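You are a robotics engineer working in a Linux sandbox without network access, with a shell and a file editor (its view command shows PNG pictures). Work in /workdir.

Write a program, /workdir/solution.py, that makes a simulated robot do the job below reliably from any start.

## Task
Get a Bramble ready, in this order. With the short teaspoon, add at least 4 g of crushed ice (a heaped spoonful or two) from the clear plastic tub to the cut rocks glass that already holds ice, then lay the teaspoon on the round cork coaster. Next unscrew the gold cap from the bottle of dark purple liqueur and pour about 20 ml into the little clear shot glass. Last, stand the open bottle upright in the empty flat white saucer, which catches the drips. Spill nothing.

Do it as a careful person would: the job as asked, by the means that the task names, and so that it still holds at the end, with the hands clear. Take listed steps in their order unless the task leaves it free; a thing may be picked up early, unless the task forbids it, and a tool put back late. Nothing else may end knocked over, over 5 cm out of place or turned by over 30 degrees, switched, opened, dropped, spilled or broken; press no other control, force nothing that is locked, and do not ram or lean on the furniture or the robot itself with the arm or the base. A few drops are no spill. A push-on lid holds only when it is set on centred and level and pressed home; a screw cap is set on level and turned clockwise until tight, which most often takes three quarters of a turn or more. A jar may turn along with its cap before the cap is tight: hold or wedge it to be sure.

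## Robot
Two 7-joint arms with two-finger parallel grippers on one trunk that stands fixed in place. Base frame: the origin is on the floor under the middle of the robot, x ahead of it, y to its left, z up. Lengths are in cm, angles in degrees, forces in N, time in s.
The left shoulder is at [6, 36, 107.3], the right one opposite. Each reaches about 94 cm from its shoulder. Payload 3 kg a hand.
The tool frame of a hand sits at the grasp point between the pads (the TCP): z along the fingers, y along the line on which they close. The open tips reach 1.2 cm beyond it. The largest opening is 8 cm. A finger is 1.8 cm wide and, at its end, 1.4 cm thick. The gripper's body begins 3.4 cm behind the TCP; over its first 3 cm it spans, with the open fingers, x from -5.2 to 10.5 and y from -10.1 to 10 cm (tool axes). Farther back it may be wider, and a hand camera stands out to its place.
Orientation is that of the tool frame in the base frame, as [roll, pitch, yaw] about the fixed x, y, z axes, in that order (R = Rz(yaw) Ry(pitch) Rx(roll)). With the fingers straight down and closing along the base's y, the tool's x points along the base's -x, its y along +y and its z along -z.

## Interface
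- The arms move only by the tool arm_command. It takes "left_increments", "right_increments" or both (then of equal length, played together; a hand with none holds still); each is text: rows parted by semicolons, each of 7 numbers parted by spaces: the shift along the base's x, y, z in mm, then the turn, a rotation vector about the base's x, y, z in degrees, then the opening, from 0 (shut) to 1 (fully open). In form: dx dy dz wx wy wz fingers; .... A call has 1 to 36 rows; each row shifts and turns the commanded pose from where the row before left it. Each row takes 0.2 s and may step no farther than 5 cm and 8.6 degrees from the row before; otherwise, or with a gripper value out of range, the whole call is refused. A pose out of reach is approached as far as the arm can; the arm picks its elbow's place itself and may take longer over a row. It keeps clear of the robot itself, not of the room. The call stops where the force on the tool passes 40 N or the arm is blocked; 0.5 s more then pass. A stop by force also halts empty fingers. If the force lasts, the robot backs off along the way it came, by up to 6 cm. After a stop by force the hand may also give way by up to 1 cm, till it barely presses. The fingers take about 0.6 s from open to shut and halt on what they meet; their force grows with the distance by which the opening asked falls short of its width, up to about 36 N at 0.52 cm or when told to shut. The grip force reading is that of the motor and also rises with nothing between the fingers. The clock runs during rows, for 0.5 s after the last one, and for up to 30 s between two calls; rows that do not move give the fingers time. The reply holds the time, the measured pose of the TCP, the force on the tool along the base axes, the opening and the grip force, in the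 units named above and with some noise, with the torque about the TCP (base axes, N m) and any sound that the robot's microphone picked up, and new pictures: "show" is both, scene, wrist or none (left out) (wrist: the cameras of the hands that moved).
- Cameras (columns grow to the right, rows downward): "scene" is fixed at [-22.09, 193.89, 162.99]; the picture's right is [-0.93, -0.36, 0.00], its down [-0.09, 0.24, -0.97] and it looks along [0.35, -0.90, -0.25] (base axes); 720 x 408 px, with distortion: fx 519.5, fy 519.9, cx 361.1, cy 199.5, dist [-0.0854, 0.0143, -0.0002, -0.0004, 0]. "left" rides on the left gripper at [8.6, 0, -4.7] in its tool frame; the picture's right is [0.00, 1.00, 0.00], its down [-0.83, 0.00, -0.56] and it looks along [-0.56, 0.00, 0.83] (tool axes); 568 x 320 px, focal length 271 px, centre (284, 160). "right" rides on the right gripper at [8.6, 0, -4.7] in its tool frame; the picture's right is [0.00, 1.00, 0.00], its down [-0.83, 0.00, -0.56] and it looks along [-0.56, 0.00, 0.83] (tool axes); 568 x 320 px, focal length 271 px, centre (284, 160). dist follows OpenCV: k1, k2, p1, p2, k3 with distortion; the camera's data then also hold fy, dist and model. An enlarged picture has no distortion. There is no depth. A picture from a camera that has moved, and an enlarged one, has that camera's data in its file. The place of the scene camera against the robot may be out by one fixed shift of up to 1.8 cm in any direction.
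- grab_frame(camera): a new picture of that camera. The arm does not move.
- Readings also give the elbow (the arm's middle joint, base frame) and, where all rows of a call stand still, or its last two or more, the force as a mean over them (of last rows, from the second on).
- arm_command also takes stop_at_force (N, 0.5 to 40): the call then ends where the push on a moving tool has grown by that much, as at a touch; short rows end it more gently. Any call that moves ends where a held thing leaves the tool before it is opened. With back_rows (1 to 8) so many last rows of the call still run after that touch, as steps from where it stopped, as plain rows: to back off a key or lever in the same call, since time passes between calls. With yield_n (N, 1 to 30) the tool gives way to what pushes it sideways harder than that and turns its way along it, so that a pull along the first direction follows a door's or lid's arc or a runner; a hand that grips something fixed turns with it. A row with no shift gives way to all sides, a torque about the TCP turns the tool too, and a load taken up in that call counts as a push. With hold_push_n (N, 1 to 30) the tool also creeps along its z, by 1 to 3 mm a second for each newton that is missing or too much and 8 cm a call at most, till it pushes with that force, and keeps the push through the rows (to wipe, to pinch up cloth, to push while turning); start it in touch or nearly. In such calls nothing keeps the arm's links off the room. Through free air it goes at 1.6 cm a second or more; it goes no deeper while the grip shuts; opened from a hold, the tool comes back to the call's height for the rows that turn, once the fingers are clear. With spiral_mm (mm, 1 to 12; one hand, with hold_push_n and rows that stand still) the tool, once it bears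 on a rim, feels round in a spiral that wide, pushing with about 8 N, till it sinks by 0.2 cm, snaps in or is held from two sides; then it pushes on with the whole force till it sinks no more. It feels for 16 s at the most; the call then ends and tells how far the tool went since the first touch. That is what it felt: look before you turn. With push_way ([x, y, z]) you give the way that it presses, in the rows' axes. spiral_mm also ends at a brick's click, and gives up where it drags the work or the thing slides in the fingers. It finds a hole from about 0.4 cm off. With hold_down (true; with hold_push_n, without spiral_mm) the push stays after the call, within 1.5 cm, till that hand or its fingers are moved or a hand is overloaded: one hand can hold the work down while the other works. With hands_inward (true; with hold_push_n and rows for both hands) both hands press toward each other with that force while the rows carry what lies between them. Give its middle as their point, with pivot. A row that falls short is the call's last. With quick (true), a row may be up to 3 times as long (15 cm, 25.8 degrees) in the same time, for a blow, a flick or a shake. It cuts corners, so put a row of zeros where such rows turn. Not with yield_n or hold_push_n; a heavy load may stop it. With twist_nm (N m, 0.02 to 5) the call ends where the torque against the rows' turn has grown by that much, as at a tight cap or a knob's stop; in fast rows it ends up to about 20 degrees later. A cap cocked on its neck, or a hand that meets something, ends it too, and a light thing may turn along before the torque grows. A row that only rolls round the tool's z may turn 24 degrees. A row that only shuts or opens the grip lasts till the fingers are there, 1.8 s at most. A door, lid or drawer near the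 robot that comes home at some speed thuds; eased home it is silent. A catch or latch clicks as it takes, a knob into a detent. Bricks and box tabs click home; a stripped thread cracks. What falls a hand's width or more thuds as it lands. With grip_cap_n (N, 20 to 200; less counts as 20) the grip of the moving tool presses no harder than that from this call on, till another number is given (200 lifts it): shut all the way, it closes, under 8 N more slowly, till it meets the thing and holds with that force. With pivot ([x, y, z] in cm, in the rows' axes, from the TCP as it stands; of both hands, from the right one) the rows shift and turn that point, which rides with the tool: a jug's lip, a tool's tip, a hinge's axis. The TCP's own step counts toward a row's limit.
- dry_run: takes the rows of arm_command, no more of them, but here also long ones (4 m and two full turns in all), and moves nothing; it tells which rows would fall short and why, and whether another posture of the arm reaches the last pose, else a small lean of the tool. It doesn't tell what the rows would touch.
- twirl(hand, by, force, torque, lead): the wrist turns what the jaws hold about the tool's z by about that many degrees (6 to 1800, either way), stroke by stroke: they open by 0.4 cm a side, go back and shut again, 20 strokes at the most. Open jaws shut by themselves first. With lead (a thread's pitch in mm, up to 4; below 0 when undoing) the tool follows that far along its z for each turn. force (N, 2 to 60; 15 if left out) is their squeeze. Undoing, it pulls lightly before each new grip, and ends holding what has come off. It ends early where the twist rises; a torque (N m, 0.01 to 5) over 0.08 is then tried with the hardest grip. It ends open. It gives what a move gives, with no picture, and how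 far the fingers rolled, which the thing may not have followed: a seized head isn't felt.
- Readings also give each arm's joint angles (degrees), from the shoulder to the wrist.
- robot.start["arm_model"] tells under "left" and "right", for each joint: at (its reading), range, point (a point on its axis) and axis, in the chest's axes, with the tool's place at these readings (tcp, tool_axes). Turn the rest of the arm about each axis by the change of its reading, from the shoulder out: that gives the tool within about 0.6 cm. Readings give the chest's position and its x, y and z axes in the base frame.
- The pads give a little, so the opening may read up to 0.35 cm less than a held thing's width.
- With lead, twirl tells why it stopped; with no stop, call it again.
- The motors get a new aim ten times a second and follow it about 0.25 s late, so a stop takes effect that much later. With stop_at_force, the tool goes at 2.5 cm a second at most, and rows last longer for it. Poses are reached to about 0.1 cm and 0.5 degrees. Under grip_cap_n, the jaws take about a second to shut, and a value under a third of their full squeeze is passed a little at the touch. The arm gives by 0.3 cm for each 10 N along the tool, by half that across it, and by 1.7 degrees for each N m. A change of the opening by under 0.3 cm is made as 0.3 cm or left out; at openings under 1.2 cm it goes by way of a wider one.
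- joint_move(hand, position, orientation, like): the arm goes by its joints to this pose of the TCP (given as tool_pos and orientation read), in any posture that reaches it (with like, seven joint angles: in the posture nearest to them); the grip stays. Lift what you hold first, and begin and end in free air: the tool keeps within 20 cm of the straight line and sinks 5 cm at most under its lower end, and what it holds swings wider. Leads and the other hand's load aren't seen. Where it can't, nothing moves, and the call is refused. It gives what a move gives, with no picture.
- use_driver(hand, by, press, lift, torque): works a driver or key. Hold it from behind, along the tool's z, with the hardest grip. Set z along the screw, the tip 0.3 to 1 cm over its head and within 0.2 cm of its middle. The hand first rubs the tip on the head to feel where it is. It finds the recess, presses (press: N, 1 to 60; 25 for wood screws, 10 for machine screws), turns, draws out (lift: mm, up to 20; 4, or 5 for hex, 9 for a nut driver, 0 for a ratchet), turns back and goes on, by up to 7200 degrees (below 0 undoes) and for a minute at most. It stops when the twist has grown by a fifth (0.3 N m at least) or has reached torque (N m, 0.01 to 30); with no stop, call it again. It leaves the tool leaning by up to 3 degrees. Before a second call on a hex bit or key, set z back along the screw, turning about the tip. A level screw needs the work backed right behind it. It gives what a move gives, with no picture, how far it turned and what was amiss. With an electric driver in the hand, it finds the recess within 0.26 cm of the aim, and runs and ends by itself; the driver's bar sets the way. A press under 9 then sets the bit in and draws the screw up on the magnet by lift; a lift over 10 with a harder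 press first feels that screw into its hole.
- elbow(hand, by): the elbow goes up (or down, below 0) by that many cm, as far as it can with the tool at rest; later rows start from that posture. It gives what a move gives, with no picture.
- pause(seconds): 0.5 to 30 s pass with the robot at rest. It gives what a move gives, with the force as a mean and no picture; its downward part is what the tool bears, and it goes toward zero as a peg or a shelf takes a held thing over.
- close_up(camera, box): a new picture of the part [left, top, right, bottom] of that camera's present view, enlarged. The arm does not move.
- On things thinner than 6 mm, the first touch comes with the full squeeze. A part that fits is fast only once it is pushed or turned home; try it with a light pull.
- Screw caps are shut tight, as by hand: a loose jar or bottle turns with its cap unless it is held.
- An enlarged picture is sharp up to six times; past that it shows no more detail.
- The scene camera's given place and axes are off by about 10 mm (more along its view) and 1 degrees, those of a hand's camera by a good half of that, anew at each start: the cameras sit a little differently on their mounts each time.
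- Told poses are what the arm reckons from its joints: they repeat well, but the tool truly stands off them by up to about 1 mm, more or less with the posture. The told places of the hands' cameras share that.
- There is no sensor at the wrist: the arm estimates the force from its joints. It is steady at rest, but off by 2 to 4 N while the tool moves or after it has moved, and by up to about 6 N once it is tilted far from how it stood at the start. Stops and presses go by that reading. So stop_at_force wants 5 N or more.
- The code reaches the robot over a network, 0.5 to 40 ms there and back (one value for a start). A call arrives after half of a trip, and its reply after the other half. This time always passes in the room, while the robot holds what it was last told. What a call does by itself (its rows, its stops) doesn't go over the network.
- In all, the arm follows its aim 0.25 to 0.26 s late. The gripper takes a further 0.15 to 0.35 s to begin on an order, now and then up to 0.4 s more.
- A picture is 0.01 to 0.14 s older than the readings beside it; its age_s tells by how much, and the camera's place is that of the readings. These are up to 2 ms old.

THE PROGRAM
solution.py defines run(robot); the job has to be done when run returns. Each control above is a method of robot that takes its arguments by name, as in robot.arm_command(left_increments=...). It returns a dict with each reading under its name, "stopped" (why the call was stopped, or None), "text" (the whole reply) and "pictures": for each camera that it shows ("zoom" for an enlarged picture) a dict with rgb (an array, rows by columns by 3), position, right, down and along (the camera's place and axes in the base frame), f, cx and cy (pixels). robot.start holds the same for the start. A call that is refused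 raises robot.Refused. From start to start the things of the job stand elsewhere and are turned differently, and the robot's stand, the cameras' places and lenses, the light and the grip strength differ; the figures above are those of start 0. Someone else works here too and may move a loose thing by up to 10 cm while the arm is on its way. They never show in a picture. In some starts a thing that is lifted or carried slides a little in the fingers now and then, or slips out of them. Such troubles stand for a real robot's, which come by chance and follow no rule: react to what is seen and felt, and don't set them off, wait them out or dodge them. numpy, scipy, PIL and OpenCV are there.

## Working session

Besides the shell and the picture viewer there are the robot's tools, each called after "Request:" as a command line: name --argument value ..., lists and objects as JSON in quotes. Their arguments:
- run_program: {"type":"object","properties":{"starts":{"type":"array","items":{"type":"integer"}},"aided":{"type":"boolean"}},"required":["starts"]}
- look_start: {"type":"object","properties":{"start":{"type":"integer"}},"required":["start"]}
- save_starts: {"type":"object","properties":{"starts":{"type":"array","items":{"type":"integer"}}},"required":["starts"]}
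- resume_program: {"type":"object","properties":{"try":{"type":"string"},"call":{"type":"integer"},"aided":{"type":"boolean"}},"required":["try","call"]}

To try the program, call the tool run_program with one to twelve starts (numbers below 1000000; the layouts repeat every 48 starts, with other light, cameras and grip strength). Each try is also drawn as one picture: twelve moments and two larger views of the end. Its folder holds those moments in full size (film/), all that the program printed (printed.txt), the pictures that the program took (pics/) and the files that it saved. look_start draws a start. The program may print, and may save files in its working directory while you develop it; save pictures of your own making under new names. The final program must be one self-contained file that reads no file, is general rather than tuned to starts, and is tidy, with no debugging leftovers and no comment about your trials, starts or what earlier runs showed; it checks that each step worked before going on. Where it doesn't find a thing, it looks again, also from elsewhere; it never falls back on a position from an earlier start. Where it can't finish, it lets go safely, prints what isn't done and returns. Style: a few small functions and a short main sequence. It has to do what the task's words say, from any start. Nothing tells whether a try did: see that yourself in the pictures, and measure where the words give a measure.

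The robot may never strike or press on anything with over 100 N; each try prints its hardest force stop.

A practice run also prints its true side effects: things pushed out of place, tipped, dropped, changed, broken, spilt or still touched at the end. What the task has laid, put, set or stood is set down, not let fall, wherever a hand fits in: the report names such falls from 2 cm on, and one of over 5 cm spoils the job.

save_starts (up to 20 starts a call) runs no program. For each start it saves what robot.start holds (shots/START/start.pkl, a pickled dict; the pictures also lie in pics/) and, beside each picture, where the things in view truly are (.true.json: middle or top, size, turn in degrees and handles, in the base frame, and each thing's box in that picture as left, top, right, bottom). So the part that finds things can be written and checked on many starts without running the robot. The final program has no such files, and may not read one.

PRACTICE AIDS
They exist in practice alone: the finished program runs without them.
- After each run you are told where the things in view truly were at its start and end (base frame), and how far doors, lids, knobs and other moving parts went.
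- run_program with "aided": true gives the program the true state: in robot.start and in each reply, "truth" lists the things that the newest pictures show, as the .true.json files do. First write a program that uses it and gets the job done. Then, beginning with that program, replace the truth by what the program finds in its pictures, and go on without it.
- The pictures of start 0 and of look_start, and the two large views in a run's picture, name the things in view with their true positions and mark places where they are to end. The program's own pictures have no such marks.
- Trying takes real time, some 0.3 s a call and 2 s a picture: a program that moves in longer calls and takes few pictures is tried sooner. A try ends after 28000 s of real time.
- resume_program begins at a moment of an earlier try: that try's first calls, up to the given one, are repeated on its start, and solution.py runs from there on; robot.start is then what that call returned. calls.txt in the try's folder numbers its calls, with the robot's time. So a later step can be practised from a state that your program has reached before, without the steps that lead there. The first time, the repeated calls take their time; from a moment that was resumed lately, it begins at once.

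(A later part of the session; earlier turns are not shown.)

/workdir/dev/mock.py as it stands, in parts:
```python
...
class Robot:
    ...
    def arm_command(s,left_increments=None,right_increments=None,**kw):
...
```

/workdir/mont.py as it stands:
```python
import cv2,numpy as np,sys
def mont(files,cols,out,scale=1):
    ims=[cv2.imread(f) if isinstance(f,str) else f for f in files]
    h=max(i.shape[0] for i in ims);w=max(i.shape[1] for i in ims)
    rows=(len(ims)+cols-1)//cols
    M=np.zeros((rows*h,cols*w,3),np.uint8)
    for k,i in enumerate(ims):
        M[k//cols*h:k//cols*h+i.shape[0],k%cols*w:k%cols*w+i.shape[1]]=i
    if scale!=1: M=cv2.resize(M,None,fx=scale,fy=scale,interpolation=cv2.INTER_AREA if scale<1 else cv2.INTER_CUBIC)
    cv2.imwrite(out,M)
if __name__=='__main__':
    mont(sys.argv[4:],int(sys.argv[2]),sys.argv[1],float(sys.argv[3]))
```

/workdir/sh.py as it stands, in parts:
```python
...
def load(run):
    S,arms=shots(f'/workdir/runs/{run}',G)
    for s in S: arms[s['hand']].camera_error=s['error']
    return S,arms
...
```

Request:
run_program --starts '[64,68,74,75,77,78,79,80,81,82,83,84]' --aided true

```text
start 64: the program ran to its end; ended at 417 s after 322 calls; force stops 0; side effects: none; picture: runs/044_start64/film.png
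truly, at the start (base frame, cm): teaspoon middle [57.0, 28.0, 90.7], turned -180.0 degrees; ice tub middle [72.0, 30.0, 94.3], turned 90.0 degrees; cut rocks glass middle [66.7, 12.2, 94.8], turned -159.0 degrees; spare coaster middle [62.0, 47.3, 90.3], turned 60.0 degrees; blackberry liqueur bottle middle [74.3, -4.7, 101.1], turned -11.0 degrees; shot glass middle [57.2, 7.7, 93.0], turned 102.0 degrees; lemon slice dish middle [60.9, -24.7, 90.9], turned 100.0 degrees; lid middle [74.3, -4.7, 111.6], turned -11.0 degrees; spirit measure middle [84.5, -12.5, 95.4], turned 90.0 degrees; steel shaker middle [89.5, -22.5, 99.8], turned 90.0 degrees
truly, at the end (base frame, cm): teaspoon middle [62.0, 47.9, 91.2], turned -81.0 degrees; ice tub middle [72.0, 30.0, 94.3], turned 90.0 degrees; cut rocks glass middle [66.7, 12.2, 94.8], turned -159.0 degrees; spare coaster middle [62.0, 47.3, 90.3], turned 60.0 degrees; blackberry liqueur bottle middle [60.7, -24.6, 101.6], turned 49.0 degrees; shot glass middle [57.2, 7.7, 93.0], turned 102.0 degrees; lemon slice dish middle [60.9, -24.7, 90.9], turned 100.0 degrees; lemon half middle [58.0, -70.0, 94.0], turned 140.0 degrees
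truly, parts that move: top bar drawer unit drawer slides from 0 (shut) to 475 (open) mm: 0 at the start, 0 to 0 on the way, 0 at the end
= survey 0-52 cpu 24 roc 0.2 coa 0.2 bot 0.2 sho 0.1 sau 0.1 tub 0.1 tea 0.3 board 84
= add_ice 52-202 cpu 21 ice 2.8-6.8 1.21 0.28 1.36 0.32
= uncap 227-293 cpu 3 slid 0.0 cap [ 0.  -0.  -0.1] 0.80
= pour 312-386 cpu 12 87.1:4 87.1:8 87.1:12 87.1:15 87.1:17 87.1:19 82.1:21
  sight bottle right True miss 1.2/0 ['0.64'] shot 79 t 405.6
= stand_bottle 386-417 cpu 3 slid -0.2
Done: the ice is in, and 21 ml are poured.
end 417 real 1678

start 68: the program ran to its end; ended at 396 s after 334 calls; force stops 0; side effects: none; picture: runs/044_start68/film.png
truly, at the start (base frame, cm): teaspoon middle [59.7, 17.0, 90.7], turned 60.0 degrees; ice tub middle [77.0, 25.0, 94.3], turned 90.0 degrees; cut rocks glass middle [76.4, 5.6, 94.8], turned 145.0 degrees; spare coaster middle [59.8, 36.8, 90.3], turned 118.0 degrees; blackberry liqueur bottle middle [57.9, -10.5, 101.1], turned 177.0 degrees; shot glass middle [69.8, -7.7, 93.0], turned 9.0 degrees; lemon slice dish middle [65.7, -32.7, 90.9], turned -40.0 degrees; lid middle [57.9, -10.5, 111.6], turned 177.0 degrees
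truly, at the end (base frame, cm): teaspoon middle [59.6, 37.7, 91.2], turned -80.0 degrees; ice tub middle [77.0, 25.0, 94.3], turned 90.0 degrees; cut rocks glass middle [76.4, 5.6, 94.8], turned 145.0 degrees; spare coaster middle [59.9, 36.7, 90.3], turned 118.0 degrees; blackberry liqueur bottle middle [65.7, -32.2, 101.6], turned 138.0 degrees; shot glass middle [69.8, -7.7, 93.0], turned 9.0 degrees; lemon slice dish middle [65.7, -32.7, 90.9], turned -40.0 degrees
= survey 0-50 cpu 23 roc 0.0 coa 0.1 bot 0.1 sho 0.1 sau 0.0 tub 0.2 tea 0.3 board 86
= add_ice 50-159 cpu 11 ice 2.6-6.4 1.33 0.35 1.28 0.18
= uncap 183-248 cpu 4 slid -0.0 cap [ 0.   0.1 -0.1] 0.85
= pour 267-364 cpu 15 78.8:0 81.9:6 81.9:0 82.3:6 82.3:6 82.8:0 87.5:1 87.9:2 87.9:3 87.9:8 87.9:10 87.9:12 87.9:14 87.9:15 88.5:16 88.5:19 83.8:20
= stand_bottle 364-396 cpu 3 slid -0.2
Done: the ice is in, and 20 ml are poured.
end 396 real 1692

start 74: the program ran to its end; ended at 428 s after 328 calls; force stops 0; side effects: none; picture: runs/044_start74/film.png
truly, at the start (base frame, cm): teaspoon middle [57.1, 19.9, 90.7], turned 122.0 degrees; ice tub middle [72.0, 25.0, 94.3], turned 90.0 degrees; cut rocks glass middle [68.0, 7.9, 94.8], turned 7.0 degrees; spare coaster middle [57.0, 43.8, 90.3], turned -33.0 degrees; blackberry liqueur bottle middle [67.5, -12.5, 101.1], turned 168.0 degrees; shot glass middle [58.4, 3.0, 93.0], turned 11.0 degrees; lemon slice dish middle [61.1, -31.0, 90.9], turned -21.0 degrees; lid middle [67.5, -12.5, 111.6], turned 168.0 degrees
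truly, at the end (base frame, cm): teaspoon middle [56.8, 44.5, 91.2], turned -80.0 degrees; ice tub middle [72.0, 25.0, 94.3], turned 90.0 degrees; cut rocks glass middle [68.0, 7.9, 94.8], turned 7.0 degrees; spare coaster middle [57.0, 43.8, 90.3], turned -33.0 degrees; blackberry liqueur bottle middle [61.1, -31.5, 101.6], turned 154.0 degrees; shot glass middle [58.4, 3.0, 93.0], turned 11.0 degrees; lemon slice dish middle [61.1, -31.0, 90.9], turned -21.0 degrees; lemon half middle [58.0, -75.0, 94.0], turned 140.0 degrees
truly, parts that move: top bar drawer unit drawer slides from 0 (shut) to 475 (open) mm: 0 at the start, 0 to 0 on the way, 0 at the end
= survey 0-51 cpu 24 roc 0.2 coa 0.2 bot 0.0 sho 0.1 sau 0.0 tub 0.2 tea 0.1 board 86
= add_ice 51-206 cpu 17 ice 2.8-6.6 1.53 0.33 1.56 0.37
= uncap 230-297 cpu 3 slid 0.7 cap [0.  0.1 0.1] 0.86
= pour 316-396 cpu 12 85.0:0 85.0:3 85.0:6 85.0:8 85.0:11 85.0:12 85.0:14 85.0:14 85.4:15 85.4:15 85.8:16 85.8:20 81.1:21
= stand_bottle 396-428 cpu 3 slid -0.1
Done: the ice is in, and 21 ml are poured.
end 428 real 1849

start 75: the program ran to its end; ended at 473 s after 398 calls; force stops 0; side effects: none; picture: runs/044_start75/film.png
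truly, at the start (base frame, cm): teaspoon middle [55.3, 13.8, 90.7], turned 54.0 degrees; ice tub middle [72.0, 20.0, 94.3], turned 90.0 degrees; cut rocks glass middle [72.3, 1.0, 94.8], turned 69.0 degrees; spare coaster middle [57.2, 28.9, 90.3], turned -41.0 degrees; blackberry liqueur bottle middle [74.2, -17.5, 101.1], turned -5.0 degrees; shot glass middle [62.9, -14.5, 93.0], turned -22.0 degrees; lemon slice dish middle [63.7, -35.7, 90.9], turned 14.0 degrees; lid middle [74.2, -17.5, 111.6], turned -5.0 degrees
truly, at the end (base frame, cm): teaspoon middle [57.3, 29.6, 91.2], turned -100.0 degrees; ice tub middle [72.0, 20.0, 94.3], turned 90.0 degrees; cut rocks glass middle [72.3, 1.0, 94.8], turned 69.0 degrees; spare coaster middle [57.2, 28.9, 90.3], turned -41.0 degrees; blackberry liqueur bottle middle [63.5, -34.9, 101.6], turned 9.0 degrees; shot glass middle [62.9, -14.5, 93.0], turned -22.0 degrees; lemon slice dish middle [63.7, -35.7, 90.9], turned 14.0 degrees
truly, parts that move: top bar drawer unit drawer slides from 0 (shut) to 475 (open) mm: 0 at the start, 0 to 0 on the way, 0 at the end
= survey 0-52 cpu 24 roc 0.5 coa 0.2 bot 0.2 sho 0.1 sau 0.2 tub 0.1 tea 0.2 board 85
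  ** MOVED teaspoon [55.3 13.8 90.7] -> [60.3 16.6 90.7] yaw 54.0 49.0 tilt 18 t 70.7 73.4
  ** MOVED teaspoon [60.3 16.6 90.7] -> [61.  17.  90.7] yaw 49.0 49.0 tilt 18 t 73.4 76.1
Setback: the teaspoon has been moved.
= add_ice 52-210 cpu 23 ice 2.8-6.8 ice 2.8-6.6 1.42 0.34 1.53 0.29
Setback: the bottle has slid in the fingers.
  sight bottle right True miss 0.9/0 ['0.61', '0.61'] shot 43 t 275.7
= uncap 233-331 cpu 5 slid 3.2 slid 0.0 cap [ 0.1  0.1 -0.2] 0.83
  SOUND thud 347.8
= pour 352-444 cpu 15 87.9:0 88.3:2 88.3:5 88.3:9 88.3:11 88.3:14 88.3:16 88.3:17 88.3:18 88.3:18 88.7:19 88.7:19 83.9:20
  sight bottle right True miss 1.6/0 ['0.61', '0.61'] shot 95 t 462.1
= stand_bottle 444-473 cpu 3 slid -0.3
Done: the ice is in, and 20 ml are poured.
end 473 real 1924

start 77: the program ran to its end; ended at 380 s after 302 calls; force stops 0; side effects: none; picture: runs/044_start77/film.png
truly, at the start (base frame, cm): teaspoon middle [46.3, 34.2, 90.7], turned -75.0 degrees; ice tub middle [67.0, 30.0, 94.3], turned 90.0 degrees; cut rocks glass middle [65.6, 9.2, 94.8], turned 153.0 degrees; spare coaster middle [58.7, 49.4, 90.3], turned -173.0 degrees; blackberry liqueur bottle middle [67.6, -15.9, 101.1], turned 131.0 degrees; shot glass middle [50.6, 2.7, 93.0], turned -29.0 degrees; lemon slice dish middle [60.5, -31.5, 90.9], turned 67.0 degrees; lid middle [67.6, -15.9, 111.6], turned 131.0 degrees
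truly, at the end (base frame, cm): teaspoon middle [58.0, 49.7, 91.3], turned -60.0 degrees; ice tub middle [67.0, 30.0, 94.3], turned 90.0 degrees; cut rocks glass middle [65.6, 9.2, 94.8], turned 153.0 degrees; spare coaster middle [58.3, 49.2, 90.3], turned -174.0 degrees; blackberry liqueur bottle middle [60.5, -31.3, 101.6], turned 111.0 degrees; shot glass middle [50.6, 2.7, 93.0], turned -29.0 degrees; lemon slice dish middle [60.5, -31.5, 90.9], turned 67.0 degrees; lemon half middle [53.0, -70.0, 94.0], turned 140.0 degrees; lemon half middle [59.0, -61.5, 94.0], turned -170.0 degrees
= survey 0-52 cpu 23 roc 0.1 coa 0.2 bot 0.2 sho 0.1 sau 0.1 tub 0.2 tea 0.3 board 84
= add_ice 52-156 cpu 14 ice 2.6-6.4 1.47 0.30 1.39 0.31
= uncap 180-245 cpu 4 slid -0.0 cap [-0.   0.1 -0.2] 0.82
= pour 265-345 cpu 13 86.6:2 86.6:3 86.6:4 87.2:4 87.2:7 87.2:11 87.2:13 87.2:16 87.2:17 87.2:19 82.6:20
= stand_bottle 345-380 cpu 3 slid -0.3
Done: the ice is in, and 20 ml are poured.
end 380 real 1504

start 78: the program ran to its end; ended at 373 s after 294 calls; force stops 0; side effects: none; picture: runs/044_start78/film.png
truly, at the start (base frame, cm): teaspoon middle [55.2, 20.6, 90.7], turned 23.0 degrees; ice tub middle [72.0, 25.0, 94.3], turned 90.0 degrees; cut rocks glass middle [62.5, 4.8, 94.8], turned -118.0 degrees; spare coaster middle [56.5, 33.7, 90.3], turned 89.0 degrees; blackberry liqueur bottle middle [71.6, -17.5, 101.1], turned 7.0 degrees; shot glass middle [60.0, -5.0, 93.0], turned 90.0 degrees; lemon slice dish middle [58.7, -31.9, 90.9], turned -160.0 degrees; lid middle [71.6, -17.5, 111.6], turned 7.0 degrees
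truly, at the end (base frame, cm): teaspoon middle [56.7, 34.4, 91.2], turned -101.0 degrees; ice tub middle [72.0, 25.0, 94.3], turned 90.0 degrees; cut rocks glass middle [62.5, 4.8, 94.8], turned -118.0 degrees; spare coaster middle [56.5, 33.7, 90.3], turned 89.0 degrees; blackberry liqueur bottle middle [58.6, -32.0, 101.6], turned 36.0 degrees; shot glass middle [60.0, -5.0, 93.0], turned 90.0 degrees; lemon slice dish middle [58.7, -31.9, 90.9], turned -160.0 degrees; lemon half middle [58.0, -75.0, 94.0], turned 140.0 degrees
truly, parts that move: right glass cupboard door turns from 0 (shut) to 108 (open) degrees: 0 at the start, 0 to 0 on the way, 0 at the end; top bar drawer unit drawer slides from 0 (shut) to 475 (open) mm: 0 at the start, 0 to 0 on the way, 0 at the end
= survey 0-51 cpu 24 roc 0.1 coa 0.1 bot 0.1 sho 0.1 sau 0.1 tub 0.2 tea 0.2 board 86
= add_ice 51-160 cpu 12 ice 3.0-6.8 1.41 0.31 1.26 0.29
= uncap 182-249 cpu 3 slid -0.0 cap [0.  0.1 0.1] 0.86
= pour 266-342 cpu 10 86.4:0 86.7:4 86.8:10 86.8:12 86.8:15 86.8:18 86.8:20 81.6:20
  sight bottle right True miss 1.4/0 ['0.61', '0.61'] shot 76 t 361.9
= stand_bottle 342-373 cpu 3 slid -0.2
Done: the ice is in, and 20 ml are poured.
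end 373 real 1506

start 79: the program ran to its end; ended at 383 s after 309 calls; force stops 0; side effects: none; picture: runs/044_start79/film.png
truly, at the start (base frame, cm): teaspoon middle [53.2, 21.5, 90.7], turned 67.0 degrees; ice tub middle [72.0, 25.0, 94.3], turned 90.0 degrees; cut rocks glass middle [66.3, 9.6, 94.8], turned -88.0 degrees; spare coaster middle [56.0, 40.7, 90.3], turned 37.0 degrees; blackberry liqueur bottle middle [52.0, -1.5, 101.1], turned 156.0 degrees; shot glass middle [61.5, -6.9, 93.0], turned -102.0 degrees; lemon slice dish middle [69.1, -36.4, 90.9], turned -61.0 degrees; lid middle [52.0, -1.5, 111.6], turned 156.0 degrees
truly, at the end (base frame, cm): ice tub middle [72.0, 25.0, 94.3], turned 90.0 degrees; cut rocks glass middle [66.3, 9.6, 94.8], turned -88.0 degrees; spare coaster middle [56.0, 40.7, 90.3], turned 37.0 degrees; blackberry liqueur bottle middle [69.7, -36.9, 101.6], turned -175.0 degrees; shot glass middle [61.5, -6.9, 93.0], turned -102.0 degrees; lemon slice dish middle [69.1, -36.4, 90.9], turned -61.0 degrees; lemon half middle [58.0, -75.0, 94.0], turned 140.0 degrees
= survey 0-48 cpu 22 roc 0.0 coa 0.2 bot 0.2 sho 0.1 sau 0.2 tub 0.1 tea 0.2 board 85
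  refit empty bowl True off [-0.8  0.1 -0.4] 9 -> [-0.   0.  -0.1] 2 True w 0.56 shot 21 0.30 0.62
= add_ice 48-156 cpu 12 ice 2.8-6.6 1.37 0.47 1.36 0.49
= uncap 181-243 cpu 4 slid 0.0 cap [-0.1  0.1  0.2] 0.75
= pour 264-350 cpu 12 87.6:0 88.0:5 88.1:7 88.0:9 88.1:11 88.1:14 88.0:15 88.6:15 88.6:18 88.6:20 83.7:21
  sight bottle right True miss 0.9/0 ['0.60', '0.60'] shot 83 t 371.4
= stand_bottle 350-383 cpu 2 slid 0.1
Done: the ice is in, and 21 ml are poured.
end 383 real 1578

start 80: the program ran to its end; ended at 470 s after 338 calls; force stops 0; side effects: none; picture: runs/044_start80/film.png
truly, at the start (base frame, cm): teaspoon middle [60.5, 10.2, 90.7], turned -127.0 degrees; ice tub middle [77.0, 20.0, 94.3], turned 90.0 degrees; cut rocks glass middle [73.3, -7.0, 94.8], turned 6.0 degrees; spare coaster middle [60.5, 25.2, 90.3], turned -117.0 degrees; blackberry liqueur bottle middle [64.2, -18.9, 101.1], turned 63.0 degrees; shot glass middle [63.0, -11.0, 93.0], turned 90.0 degrees; lemon slice dish middle [71.7, -38.2, 90.9], turned -158.0 degrees; lid middle [64.2, -18.9, 111.6], turned 63.0 degrees
truly, at the end (base frame, cm): teaspoon middle [60.2, 24.5, 91.2], turned 60.0 degrees; ice tub middle [77.0, 20.0, 94.3], turned 90.0 degrees; cut rocks glass middle [73.3, -7.0, 94.8], turned 6.0 degrees; spare coaster middle [60.5, 25.2, 90.3], turned -117.0 degrees; blackberry liqueur bottle middle [71.3, -37.6, 101.6], turned 38.0 degrees; shot glass middle [63.0, -11.0, 93.0], turned 90.0 degrees; lemon slice dish middle [71.7, -38.2, 90.9], turned -158.0 degrees
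truly, parts that move: top bar drawer unit drawer slides from 0 (shut) to 475 (open) mm: 0 at the start, 0 to 0 on the way, 0 at the end
= survey 0-56 cpu 23 roc 0.2 coa 0.1 bot 0.2 sho 0.2 sau 0.1 tub 0.1 tea 0.4 board 86
= add_ice 56-225 cpu 21 ice 2.6-6.4 1.05 0.13 0.91 0.12
= uncap 252-330 cpu 3 slid -0.0 cap [ 0.1  0.2 -0.1] 0.85
= pour 351-439 cpu 14 87.5:0 87.5:4 87.5:8 87.5:10 87.5:12 87.5:13 87.9:15 87.9:16 87.9:18 83.3:20
  sight bottle right True miss 1.2/0 ['0.59', '0.59'] shot 84 t 457.8
= stand_bottle 439-470 cpu 2 slid -0.1
Done: the ice is in, and 20 ml are poured.
end 470 real 1794

start 81: the program ran to its end; ended at 420 s after 329 calls; force stops 0; side effects: none; picture: runs/044_start81/film.png
truly, at the start (base frame, cm): teaspoon middle [51.5, 22.4, 90.7], turned 167.0 degrees; ice tub middle [67.0, 25.0, 94.3], turned 90.0 degrees; cut rocks glass middle [54.9, 7.8, 94.8], turned 40.0 degrees; spare coaster middle [49.6, 34.5, 90.3], turned -47.0 degrees; blackberry liqueur bottle middle [67.9, -30.9, 101.1], turned -175.0 degrees; shot glass middle [51.8, -6.4, 93.0], turned -152.0 degrees; lemon slice dish middle [54.1, -34.7, 90.9], turned 78.0 degrees; lid middle [67.9, -30.9, 111.6], turned -175.0 degrees; steel shaker middle [84.5, -27.5, 99.8], turned 90.0 degrees; bar spoon middle [76.6, -34.5, 91.4], turned 91.0 degrees; spirit measure middle [79.5, -17.5, 95.4], turned 90.0 degrees
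truly, at the end (base frame, cm): teaspoon middle [49.6, 35.0, 91.2], turned -100.0 degrees; ice tub middle [67.0, 25.0, 94.3], turned 90.0 degrees; cut rocks glass middle [54.9, 7.8, 94.8], turned 40.0 degrees; spare coaster middle [49.6, 34.5, 90.3], turned -47.0 degrees; blackberry liqueur bottle middle [54.0, -34.7, 101.6], turned -175.0 degrees; shot glass middle [51.8, -6.4, 93.0], turned -152.0 degrees; lemon slice dish middle [54.1, -34.7, 90.9], turned 78.0 degrees; lemon half middle [53.0, -75.0, 94.0], turned 140.0 degrees; lemon half middle [59.0, -66.5, 94.0], turned -170.0 degrees
truly, parts that move: top bar drawer unit drawer slides from 0 (shut) to 475 (open) mm: 0 at the start, 0 to 0 on the way, 0 at the end
= survey 0-50 cpu 23 roc 0.1 coa 0.1 bot 0.1 sho 0.1 sau 0.1 tub 0.1 tea 0.2 board 83
= add_ice 50-198 cpu 15 ice 3.0-7.0 1.52 0.30 1.43 0.31
= uncap 224-288 cpu 3 slid -0.0 cap [-0.1 -0.   0. ] 0.85
  short ['pour', 'find', 'look_at', 'reach'] [0.1 0.  5.9] [ 33.1  13.   11.4  82.3  -4.4  91.6 -15.5] call 214
= pour 306-390 cpu 14 85.5:0 85.4:0 85.9:0 85.8:4 85.8:7 85.8:10 85.8:11 85.8:13 85.8:13 86.4:14 86.3:17 81.5:18
= stand_bottle 390-420 cpu 3 slid -0.2
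Done: the ice is in, and 18 ml are poured.
end 420 real 1591

start 82: the program ran to its end; ended at 381 s after 294 calls; force stops 0; side effects: none; picture: runs/044_start82/film.png
truly, at the start (base frame, cm): teaspoon middle [57.8, 10.5, 90.7], turned 99.0 degrees; ice tub middle [77.0, 25.0, 94.3], turned 90.0 degrees; cut rocks glass middle [76.5, 5.0, 94.8], turned 131.0 degrees; spare coaster middle [60.0, 27.6, 90.3], turned -64.0 degrees; blackberry liqueur bottle middle [71.8, -15.6, 101.1], turned -93.0 degrees; shot glass middle [71.5, -6.0, 93.0], turned -67.0 degrees; lemon slice dish middle [66.4, -30.4, 90.9], turned 126.0 degrees; lid middle [71.8, -15.6, 111.6], turned -93.0 degrees
truly, at the end (base frame, cm): teaspoon middle [59.8, 28.9, 91.2], turned -80.0 degrees; ice tub middle [77.0, 25.0, 94.3], turned 90.0 degrees; cut rocks glass middle [76.5, 5.0, 94.8], turned 131.0 degrees; spare coaster middle [60.0, 27.6, 90.3], turned -64.0 degrees; blackberry liqueur bottle middle [66.4, -30.4, 101.6], turned -109.0 degrees; shot glass middle [71.5, -6.0, 93.0], turned -67.0 degrees; lemon slice dish middle [66.4, -30.4, 90.9], turned 126.0 degrees
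truly, parts that move: top bar drawer unit drawer slides from 0 (shut) to 475 (open) mm: 0 at the start, 0 to 0 on the way, 0 at the end
= survey 0-52 cpu 23 roc 0.2 coa 0.0 bot 0.1 sho 0.0 sau 0.1 tub 0.1 tea 0.1 board 84
= add_ice 52-160 cpu 13 ice 2.8-6.6 1.49 0.28 1.50 0.29
= uncap 185-253 cpu 3 slid -0.0 cap [ 0.   0.1 -0.1] 0.83
  refit neck True off [-0.1 -0.  -1.3] -0 -> [-0.1  0.1  0.3] 1 True w 5.93 shot 39 0.33 0.64
= pour 273-349 cpu 14 86.6:0 86.6:5 86.6:9 86.6:11 86.6:13 86.6:15 86.6:16 86.6:17 86.8:18 87.3:19 82.1:21
= stand_bottle 349-381 cpu 3 slid -0.2
Done: the ice is in, and 21 ml are poured.
end 381 real 1561

start 83: the program ran to its end; ended at 482 s after 367 calls; force stops 0; side effects: none; picture: runs/044_start83/film.png
truly, at the start (base frame, cm): teaspoon middle [56.3, 19.0, 90.7], turned -140.0 degrees; ice tub middle [72.0, 25.0, 94.3], turned 90.0 degrees; cut rocks glass middle [71.8, -0.7, 94.8], turned 54.0 degrees; spare coaster middle [56.5, 40.0, 90.3], turned 80.0 degrees; blackberry liqueur bottle middle [74.0, -35.6, 101.1], turned -44.0 degrees; shot glass middle [58.1, -3.2, 93.0], turned -65.0 degrees; lemon slice dish middle [59.0, -38.5, 90.9], turned 84.0 degrees; lid middle [74.0, -35.6, 111.6], turned -44.0 degrees; steel shaker middle [89.5, -27.5, 99.8], turned 90.0 degrees; bar spoon middle [81.6, -34.5, 91.4], turned 91.0 degrees; spirit measure middle [84.5, -17.5, 95.4], turned 90.0 degrees
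truly, at the end (base frame, cm): teaspoon middle [56.4, 40.7, 91.2], turned -80.0 degrees; ice tub middle [72.0, 25.0, 94.3], turned 90.0 degrees; cut rocks glass middle [71.8, -0.7, 94.8], turned 54.0 degrees; spare coaster middle [56.5, 40.0, 90.3], turned 80.0 degrees; blackberry liqueur bottle middle [59.0, -38.8, 101.6], turned -49.0 degrees; shot glass middle [58.1, -3.2, 93.0], turned -65.0 degrees; lemon slice dish middle [59.0, -38.5, 90.9], turned 84.0 degrees; lemon half middle [58.0, -75.0, 94.0], turned 140.0 degrees
truly, parts that move: top bar drawer unit drawer slides from 0 (shut) to 475 (open) mm: 0 at the start, 0 to 0 on the way, 0 at the end
= survey 0-50 cpu 23 roc 0.1 coa 0.1 bot 0.2 sho 0.1 sau 0.1 tub 0.1 tea 0.0 board 86
  sight teaspoon left False miss 0.7/0 ['0.33', '0.32'] shot 14 t 82.6
Setback: the teaspoon has been moved.
  sight teaspoon left True miss 1.2/5 ['0.38', '0.34'] shot 20 t 124.2
= add_ice 50-244 cpu 27 ice 2.6-6.4 ice 2.4-6.2 1.32 0.25 1.38 0.22
= uncap 267-345 cpu 3 slid 0.0 cap [-0.1 -0.   0.2] 0.87
  short ['pour', 'find', 'look_at', 'reach'] [-0.5  0.2  2.1] [ 34.5  18.    3.5  80.5  -3.7  88.1 -22. ] call 252
= pour 366-450 cpu 14 86.5:0 86.9:2 86.9:6 86.9:10 86.9:13 86.9:15 86.9:17 86.9:17 86.9:20 81.9:21
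  sight bottle right True miss 1.2/0 ['0.64'] shot 87 t 469.4
= stand_bottle 450-482 cpu 3 slid -0.1
Done: the ice is in, and 21 ml are poured.
end 482 real 1803

start 84: the program ran to its end; ended at 474 s after 391 calls; force stops 0; side effects: none; picture: runs/044_start84/film.png
truly, at the start (base frame, cm): teaspoon middle [59.0, 23.0, 90.7], turned 127.0 degrees; ice tub middle [77.0, 25.0, 94.3], turned 90.0 degrees; cut rocks glass middle [72.6, 6.8, 94.8], turned 146.0 degrees; spare coaster middle [65.5, 44.5, 90.3], turned 166.0 degrees; blackberry liqueur bottle middle [60.4, 6.2, 101.1], turned 131.0 degrees; shot glass middle [61.6, -6.4, 93.0], turned -74.0 degrees; lemon slice dish middle [64.6, -37.3, 90.9], turned -155.0 degrees; lid middle [60.4, 6.2, 111.6], turned 131.0 degrees
truly, at the end (base frame, cm): teaspoon middle [65.2, 45.6, 91.2], turned -80.0 degrees; ice tub middle [77.0, 25.0, 94.3], turned 90.0 degrees; cut rocks glass middle [72.6, 6.8, 94.8], turned 146.0 degrees; spare coaster middle [65.5, 44.4, 90.3], turned 166.0 degrees; blackberry liqueur bottle middle [64.9, -37.1, 101.6], turned 125.0 degrees; shot glass middle [61.6, -6.4, 93.0], turned -74.0 degrees; lemon slice dish middle [64.6, -37.3, 90.9], turned -155.0 degrees
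truly, parts that move: right glass cupboard door turns from 0 (shut) to 108 (open) degrees: 0 at the start, 0 to 0 on the way, 0 at the end; kitchen scale tare button slides from 0 (shut) to 2 (open) mm: -0 at the start, -0 to -0 on the way, -0 at the end; top bar drawer unit drawer slides from 0 (shut) to 475 (open) mm: 0 at the start, 0 to 0 on the way, 0 at the end
= survey 0-48 cpu 22 roc 0.4 coa 0.1 bot 0.1 sho 0.2 sau 0.0 tub 0.1 tea 0.2 board 86
  stop: arm_command stopped in row 4 (left hand): the held thing left the tool; the commanded pose is now the measured one t 133.3 ['take_spoon', '_follow2', 'follow']
Setback: the left arm did not get there: stopped in row 4 (left hand): the held thing left the tool; the commanded pose is now the measured one.
= add_ice 48-252 cpu 24 ice 2.6-6.4 ice 2.8-6.4 1.52 0.54 1.60 0.42
= uncap 277-335 cpu 4 slid -0.0 cap [-0.1 -0.1  0. ] 0.86
= pour 357-443 cpu 16 88.0:0 88.1:2 88.1:4 88.1:5 88.1:7 88.1:8 88.1:8 88.7:9 88.7:11 88.7:13 88.7:16 88.7:18 88.7:19 83.9:20
= stand_bottle 443-474 cpu 3 slid -0.1
Done: the ice is in, and 20 ml are poured.
end 474 real 1655
```

```bash
cd /workdir && grep -A9 "== put_cap_away" runs/044_start75/log.txt | cut -c1-230; grep -h "plan put_cap_aside\|FAILED put_cap" runs/044_*/log.txt | cut -c1-150; grep -h "plan reach_for_cap" runs/044_*/log.txt | cut -c1-70; awk '$2>330 && $2<353' runs/044_start75/calls.txt
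```

```text
== put_cap_away 330.6 call 243
  plan put_cap_aside left 151/462 end [66.  38.3 91.5] q [  5.  20.  -7. 116.   4.  44. -62.] ease [ 3.6  5.   2.1 25.4  3.6] cpu 0.7
  stop: arm_command stopped in row 18 (left hand): the force on the tool changed by as much as was asked; the commanded pose now lies on the row's line, as far along as the tool go t 344.2 ['put_cap_aside', 'set_down', 'touch_down
  SOUND thud 347.8
  plan park left 0/3 end [ 40.4  60.1 132. ] q [-24. -22.  -8. 104.  -3.  97.   3.] ease [34.5 42.7 54.3 69.8  4.4] cpu 0.1
= put_cap_away 331-352 cpu 1
== pour 351.6 call 253
  plan look_at left 12/92 end [ 64.4 -15.3 113.6] q [  32.   47.   22.   41.  -18.   87. -164.] ease [16.4 26.   6.4 21.2  1. ] cpu 0.8
  DRY RUN says no: left hand would fall short: row 1 (row 1: the arm would meet the other arm; short by 6.3 cm and 0.0 degrees; another posture of the arm reaches the last pose)
  plan look_at left 16/92 end [ 64.6 -14.5 113.6] q [  35.   49.   17.   38.  -18.   90. -135.] ease [15.8 25.1  5.6 17.5  0.7] cpu 0.8
  plan put_cap_aside left 102/690 end [57.  22.2 91.5] q [ 25.  10.  -9. 131.   3.  39.  -2.] ease [ 2.2  5.   2.3 19.1  3.3] cpu 0.4
  plan put_cap_aside left 206/504 end [60.9 19.5 91.5] q [ 24.  16.  -7. 122.   3.  42.  58.] ease [ 3.1  5.   2.1 18.2  3.6] cpu 0.5
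  plan put_cap_aside left 126/654 end [57.1 17.6 91.5] q [ 24.  12.  -4. 128.   1.  40.  -1.] ease [ 3.2  5.   2.5 17.4  3.1] cpu 0.6
  plan put_cap_aside left 151/462 end [66.  38.3 91.5] q [  5.  20.  -7. 116.   4.  44. -62.] ease [ 3.6  5.   2.1 25.4  3.6] cpu 0.7
  plan put_cap_aside left 140/672 end [51.5 16.9 91.5] q [ 33.   5. -10. 138.   1.  37.  59.] ease [ 2.8  5.   2.3 18.4  3.1] cpu 0.9
  plan put_cap_aside left 116/528 end [55.8 21.1 91.5] q [ 18.   9.  -1. 133.   0.  38.  60.] ease [ 2.5  5.   2.3 22.2  3.8] cpu 0.4
  plan put_cap_aside left 139/618 end [68.8 46.6 91.5] q [ -8.  26.  -2. 107.   1.  47. -61.] ease [ 4.4  5.   2.3 21.5  3.4] cpu 0.6
  plan put_cap_aside left 163/546 end [68.2 35.1 91.5] q [  4.  23.  -3. 111.   2.  46. -61.] ease [ 2.   5.   2.4 21.4  3.6] cpu 0.6
  plan put_cap_aside left 102/570 end [52.  23.  91.5] q [ 25.   3. -10. 141.   1.  36.  -1.] ease [ 2.6  5.   2.4 23.2  3.2] cpu 0.7
  plan put_cap_aside left 144/480 end [64.9 38.4 91.5] q [  7.  19.  -9. 118.   4.  43.  -3.] ease [ 3.   5.   2.5 21.5  3.7] cpu 0.6
  plan put_cap_aside left 193/696 end [69.1 42.3 91.5] q [ -5.  25.  -1. 108.   1.  47. -60.] ease [ 3.3  5.   2.4 24.4  3.4] cpu 1.0
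  plan put_cap_aside left 55/576 end [77.  42.5 91.5] q [ -5.  38.  -0.  86.   0.  56. -60.] ease [ 2.   5.   2.3 19.6  1.8] cpu 0.7
  plan reach_for_cap left 5/24 end [ 55.1  -4.9 112.8] q [ 28.  15.  1
  plan reach_for_cap left 7/24 end [ 59.3   4.6 112.7] q [ 22.  11.   
  plan reach_for_cap left 7/24 end [ 55.1  -6.7 113.4] q [ 27.  17.  1
  plan reach_for_cap left 7/24 end [ 58.1   2.6 112.7] q [ 23.  11.  1
  plan reach_for_cap left 5/24 end [ 55.9  -6.8 112.8] q [ 28.  19.  1
  plan reach_for_cap left 7/24 end [ 54.3   0.4 112.8] q [ 24.   7.  1
  plan reach_for_cap left 9/24 end [ 54.9  10.6 112.7] q [ 19.  -1.   
  plan reach_for_cap left 16/24 end [ 60.2   8.1 112.8] q [30.  9. -3.
  plan reach_for_cap left 7/24 end [ 59.1  -1.1 112.8] q [ 24.  17.  1
  plan reach_for_cap left 7/24 end [ 60.1   8.3 112.7] q [ 21.   9.   
  plan reach_for_cap left 16/24 end [ 55.1  12.4 112.8] q [ 16.  -3.  
  plan reach_for_cap left 11/24 end [ 60.1   6.  112.7] q [24. 11.  6.
243 330.6 s arm_command
244 331.3 s dry_run
245 339.1 s arm_command
246 340.2 s arm_command
247 344.2 s arm_command
248 345.4 s arm_command
249 345.5 s dry_run
250 347.8 s arm_command
251 350.9 s joint_move
252 350.9 s dry_run
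253 351.6 s arm_command
```

View /workdir/runs/044_start75/film.png

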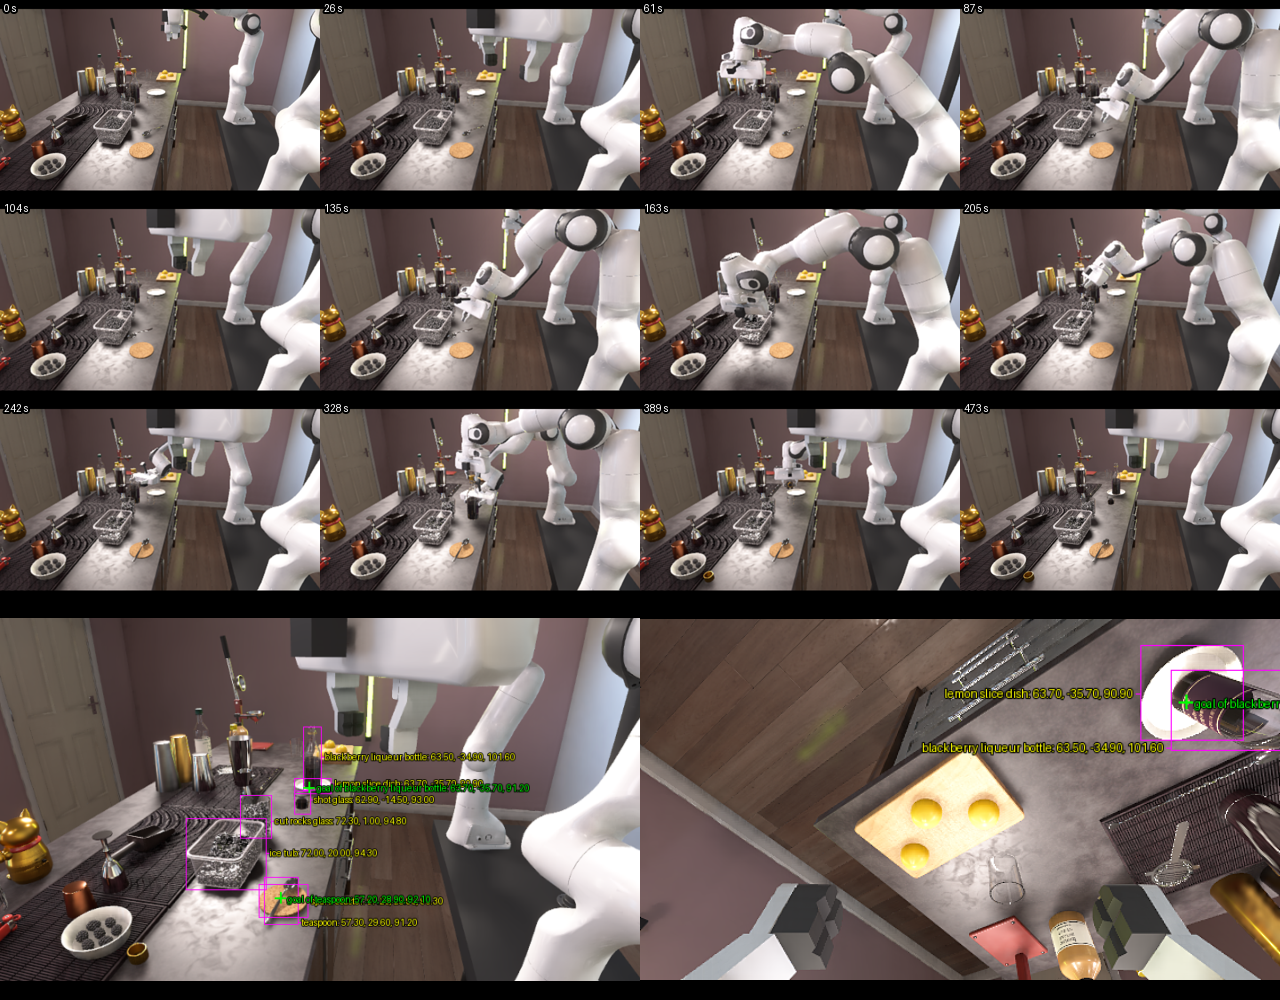

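```bash
cd /workdir && python3 - <<'E'
import pickle,glob,numpy as np
for r in sorted(glob.glob('runs/044_*')):
    S=pickle.load(open(r+'/states.pkl','rb'))
    for i,s in enumerate(S):
        if 'put_cap_aside' in s['who']:
            a=s['reading']; b=S[i+1]['reading']; c=S[i+2]['reading']
            print(r[-2:],a['left_width'],a['left_tool_pos'],'->',b['left_width'],b['left_tool_pos'],b['left_contact_force'],b['left_grip_force'],b['time']-a['time'],c['left_width'],[k for k in c if 'sound' in k])
            if r.endswith('75'): print(b['text'][:900]); print(c['text'][:900])
E
grep -H "SOUND" runs/0[34]*/printed.txt | cut -c1-100
```

```text
64 2.96 [55.19, -4.76, 117.71] -> 4.85 [57.01, 22.25, 91.43] [-0.1, -1.6, -2.0] 0.0 13.0 4.85 []
68 2.94 [59.35, 4.5, 117.53] -> 4.77 [60.95, 19.59, 91.36] [-0.3, 1.2, 0.8] 0.1 11.899999999999977 4.77 []
74 2.95 [55.1, -6.44, 117.79] -> 4.75 [57.15, 17.58, 91.61] [1.6, -0.2, 2.5] 0.1 12.899999999999977 4.75 []
75 2.98 [58.15, 2.23, 117.29] -> 4.77 [66.09, 38.26, 91.22] [1.3, -0.7, 1.2] 0.1 14.799999999999955 4.77 []
time: 345.4
left_tool_pos: [66.09, 38.26, 91.22]
left_orientation: [180.0, -0.1, 122.2]
left_contact_force: [1.3, -0.7, 1.2]
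left_mean force: [1.24, -0.65, 1.47]
left_ft_torque: [-0.04, 0.14, 0.09]
left_width: 4.77
left_grip_force: 0.1
left_joint angles: [2.7, 20.6, -5.0, 115.7, 2.4, 43.8, -61.5]
left_elbow: [24.8, 35.81, 134.02]
right_tool_pos: [58.09, 2.29, 100.0]
right_orientation: [178.1, -87.9, 76.8]
right_contact_force: [-0.8, -0.6, -3.2]
right_mean force: [-0.85, -0.63, -3.31]
right_ft_torque: [-0.23, 0.04, -0.07]
right_width: 5.89
right_grip_force: 40.9
right_joint angles: [18.2, 18.5, 6.9, 125.6, 122.1, 64.5, 28.5]
right_elbow: [22.58, -29.5, 134.69]
left joints allow a turn about the tool's z of: [180.0, -210.0]
chest position: [0.02, -0.0, 107.28]
chest axes: [[1.0, 0.0, -0.0001], [0.0, 1.0, 0.0], [0.0001, 0.0, 1.0]]
time: 347.8
left_tool_pos: [65.98, 38.27, 123.14]
left_orientation: [180.0, -0.1, 122.2]
left_contact_force: [1.5, 1.8, -1.8]
left_ft_torque: [-0.22, 0.07, 0.03]
left_width: 4.77
left_grip_force: 0.0
left_joint angles: [2.3, 7.8, -4.8, 85.0, 0.6, 87.2, -60.3]
left_elbow: [18.52, 36.2, 137.5]
right_tool_pos: [58.1, 2.29, 99.99]
right_orientation: [178.3, -87.9, 76.6]
right_contact_force: [-0.8, -1.6, -3.3]
right_ft_torque: [-0.42, 0.0, -0.02]
right_width: 5.89
right_grip_force: 41.4
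right_joint angles: [18.2, 18.5, 6.9, 125.7, 122.1, 64.5, 28.5]
right_elbow: [22.58, -29.5, 134.69]
left joints allow a turn about the tool's z of: [150.0, -180.0]
chest position: [0.03, -0.0, 107.28]
chest axes: [[1.0, 0.0, -0.0003], [0.0, 1.0, 0.0], [0.0003, 0.0, 1.0]]
heard: thud
77 3.0 [56.01, -7.0, 117.44] -> 4.78 [51.44, 16.94, 91.25] [-0.6, 1.2, 0.6] 0.0 13.699999999999989 4.78 []
78 2.97 [54.18, 0.1, 117.75] -> 4.76 [55.92, 21.09, 91.55] [-0.5, -1.9, -0.8] 0.0 12.000000000000028 4.76 []
79 2.94 [55.08, 10.54, 117.75] -> 4.84 [68.85, 46.6, 91.58] [0.4, 0.0, -0.6] 0.0 14.800000000000011 4.84 []
80 3.0 [60.21, 8.08, 117.38] -> 4.8 [68.19, 35.1, 91.24] [-0.4, -0.5, 1.6] 0.1 15.800000000000011 4.8 []
81 2.96 [59.04, -0.93, 117.72] -> 4.84 [52.04, 23.01, 91.54] [0.4, -0.2, -0.4] 0.0 12.899999999999977 4.84 []
82 2.96 [60.11, 8.35, 117.67] -> 4.75 [64.84, 38.39, 91.36] [-0.1, 1.6, 1.7] 0.1 13.499999999999972 4.75 []
83 2.97 [55.12, 12.31, 117.83] -> 4.76 [69.08, 42.26, 91.49] [0.9, -0.5, 0.4] 0.1 15.199999999999989 4.76 []
84 2.95 [59.52, 6.46, 117.5] -> 4.84 [76.95, 42.44, 91.68] [-0.6, -0.6, -0.2] 0.0 15.599999999999966 4.84 []
runs/043_start68/printed.txt:  SOUND thud 259.9
runs/043_start68/printed.txt:  SOUND thud, thud 261.5
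runs/044_start75/printed.txt:  SOUND thud 347.8
```

```bash
cd /workdir && cat > solution.py <<'E'
import numpy as np
def show(r,tag):
    t=[(x['centre'],x.get('tilt')) for x in r.get('truth',[]) if x['name']=='lid']
    print(tag,r['time'],r['left_tool_pos'],r['left_width'],r['left_grip_force'],t,r.get('stopped'),[l for l in r['text'].split('\n') if 'heard' in l])
def run(robot):
    show(robot.start,'start')
    show(robot.arm_command(left_increments='0 0 0 0 0 0 0',show='both'),'still')
    show(robot.arm_command(left_increments='0 0 0 0 0 0 0.6',show='both'),'open')
    for k in range(4):
        show(robot.arm_command(left_increments='0 0 15 0 0 0 0.6',show='both'),'up')
    show(robot.arm_command(left_increments=';'.join(['0 0 39 0 0 0 0.6']*5),show='both'),'up')
E
```

```text
(no output)
```

Request:
resume_program --try "runs/044_start75" --call 247 --aided true

```text
start 75: the program ran to its end; ended at 351 s after 7 calls; force stops 0; side effects: liqueur is still touched; picture: runs/045_start75/film.png
truly, at the start (base frame, cm): teaspoon middle [55.3, 13.8, 90.7], turned 54.0 degrees; ice tub middle [72.0, 20.0, 94.3], turned 90.0 degrees; cut rocks glass middle [72.3, 1.0, 94.8], turned 69.0 degrees; spare coaster middle [57.2, 28.9, 90.3], turned -41.0 degrees; blackberry liqueur bottle middle [74.2, -17.5, 101.1], turned -5.0 degrees; shot glass middle [62.9, -14.5, 93.0], turned -22.0 degrees; lemon slice dish middle [63.7, -35.7, 90.9], turned 14.0 degrees; lid middle [74.2, -17.5, 111.6], turned -5.0 degrees
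truly, at the end (base frame, cm): teaspoon middle [57.3, 29.6, 91.2], turned -100.0 degrees; ice tub middle [72.0, 20.0, 94.3], turned 90.0 degrees; cut rocks glass middle [72.3, 1.0, 94.8], turned 69.0 degrees; spare coaster middle [57.2, 28.9, 90.3], turned -41.0 degrees; blackberry liqueur bottle middle [58.1, 2.2, 101.8], turned -7.0 degrees; shot glass middle [62.9, -14.5, 93.0], turned -22.0 degrees; lid middle [66.8, 38.7, 91.0], turned -156.0 degrees; blackberry middle [83.1, 45.1, 92.4], turned -72.0 degrees; blackberry middle [83.1, 47.9, 92.4], turned -141.0 degrees; blackberry middle [85.5, 43.7, 92.4], turned -30.0 degrees; blackberry middle [85.5, 46.5, 92.4], turned 150.0 degrees; berry bowl middle [85.5, 46.5, 92.4], turned 90.0 degrees; blackberry middle [85.5, 49.3, 92.4], turned 150.0 degrees; blackberry middle [87.9, 45.1, 92.5], turned 39.0 degrees; blackberry middle [87.9, 47.9, 92.5], turned 108.0 degrees; stemmed bell jigger middle [93.5, 32.3, 97.3], turned 90.0 degrees
start 344.2 [66.03, 38.28, 91.23] 2.98 40.1 [([66.0, 38.3, 91.1], 0)] stopped in row 18 (left hand): the force on the tool changed by as much as was asked; the commanded pose now lies on the row's line, as far along as the tool got []
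still 345.0 [66.03, 38.28, 91.23] 2.98 40.2 [([66.0, 38.3, 91.1], 0)] None []
open 346.1 [66.05, 38.26, 91.24] 4.77 0.0 [([66.8, 38.8, 91.1], 1)] None []
up 346.9 [66.04, 38.25, 92.65] 4.77 0.1 [([66.7, 38.8, 92.5], 1)] None []
up 347.6 [66.03, 38.23, 94.26] 4.77 0.2 [([66.8, 38.7, 91.0], 0)] None []
up 348.4 [66.03, 38.26, 95.67] 4.77 0.0 [([66.8, 38.7, 91.0], 0)] None []
up 349.1 [66.04, 38.28, 97.18] 4.77 0.0 [([66.8, 38.7, 91.0], 0)] None []
up 350.7 [65.98, 38.22, 116.77] 4.77 0.0 [([66.8, 38.7, 91.0], 0)] None []
```

```bash
cd /workdir && ls runs/045_start75/pics | head -30; python3 - <<'E'
import glob,cv2
from mont import mont
F=sorted(glob.glob('/workdir/runs/045_start75/pics/*left.png'))[-7:-1]
mont([cv2.imread(f) for f in F],3,'v/a.png')
E
```

```text
281_left.json
281_left.png
281_scene.json
281_scene.png
282_left.json
282_left.png
282_scene.json
282_scene.png
283_left.json
283_left.png
283_scene.json
283_scene.png
284_left.json
284_left.png
284_scene.json
284_scene.png
285_left.json
285_left.png
285_scene.json
285_scene.png
286_left.json
286_left.png
286_scene.json
286_scene.png
287_left.json
287_left.png
287_scene.json
287_scene.png
```

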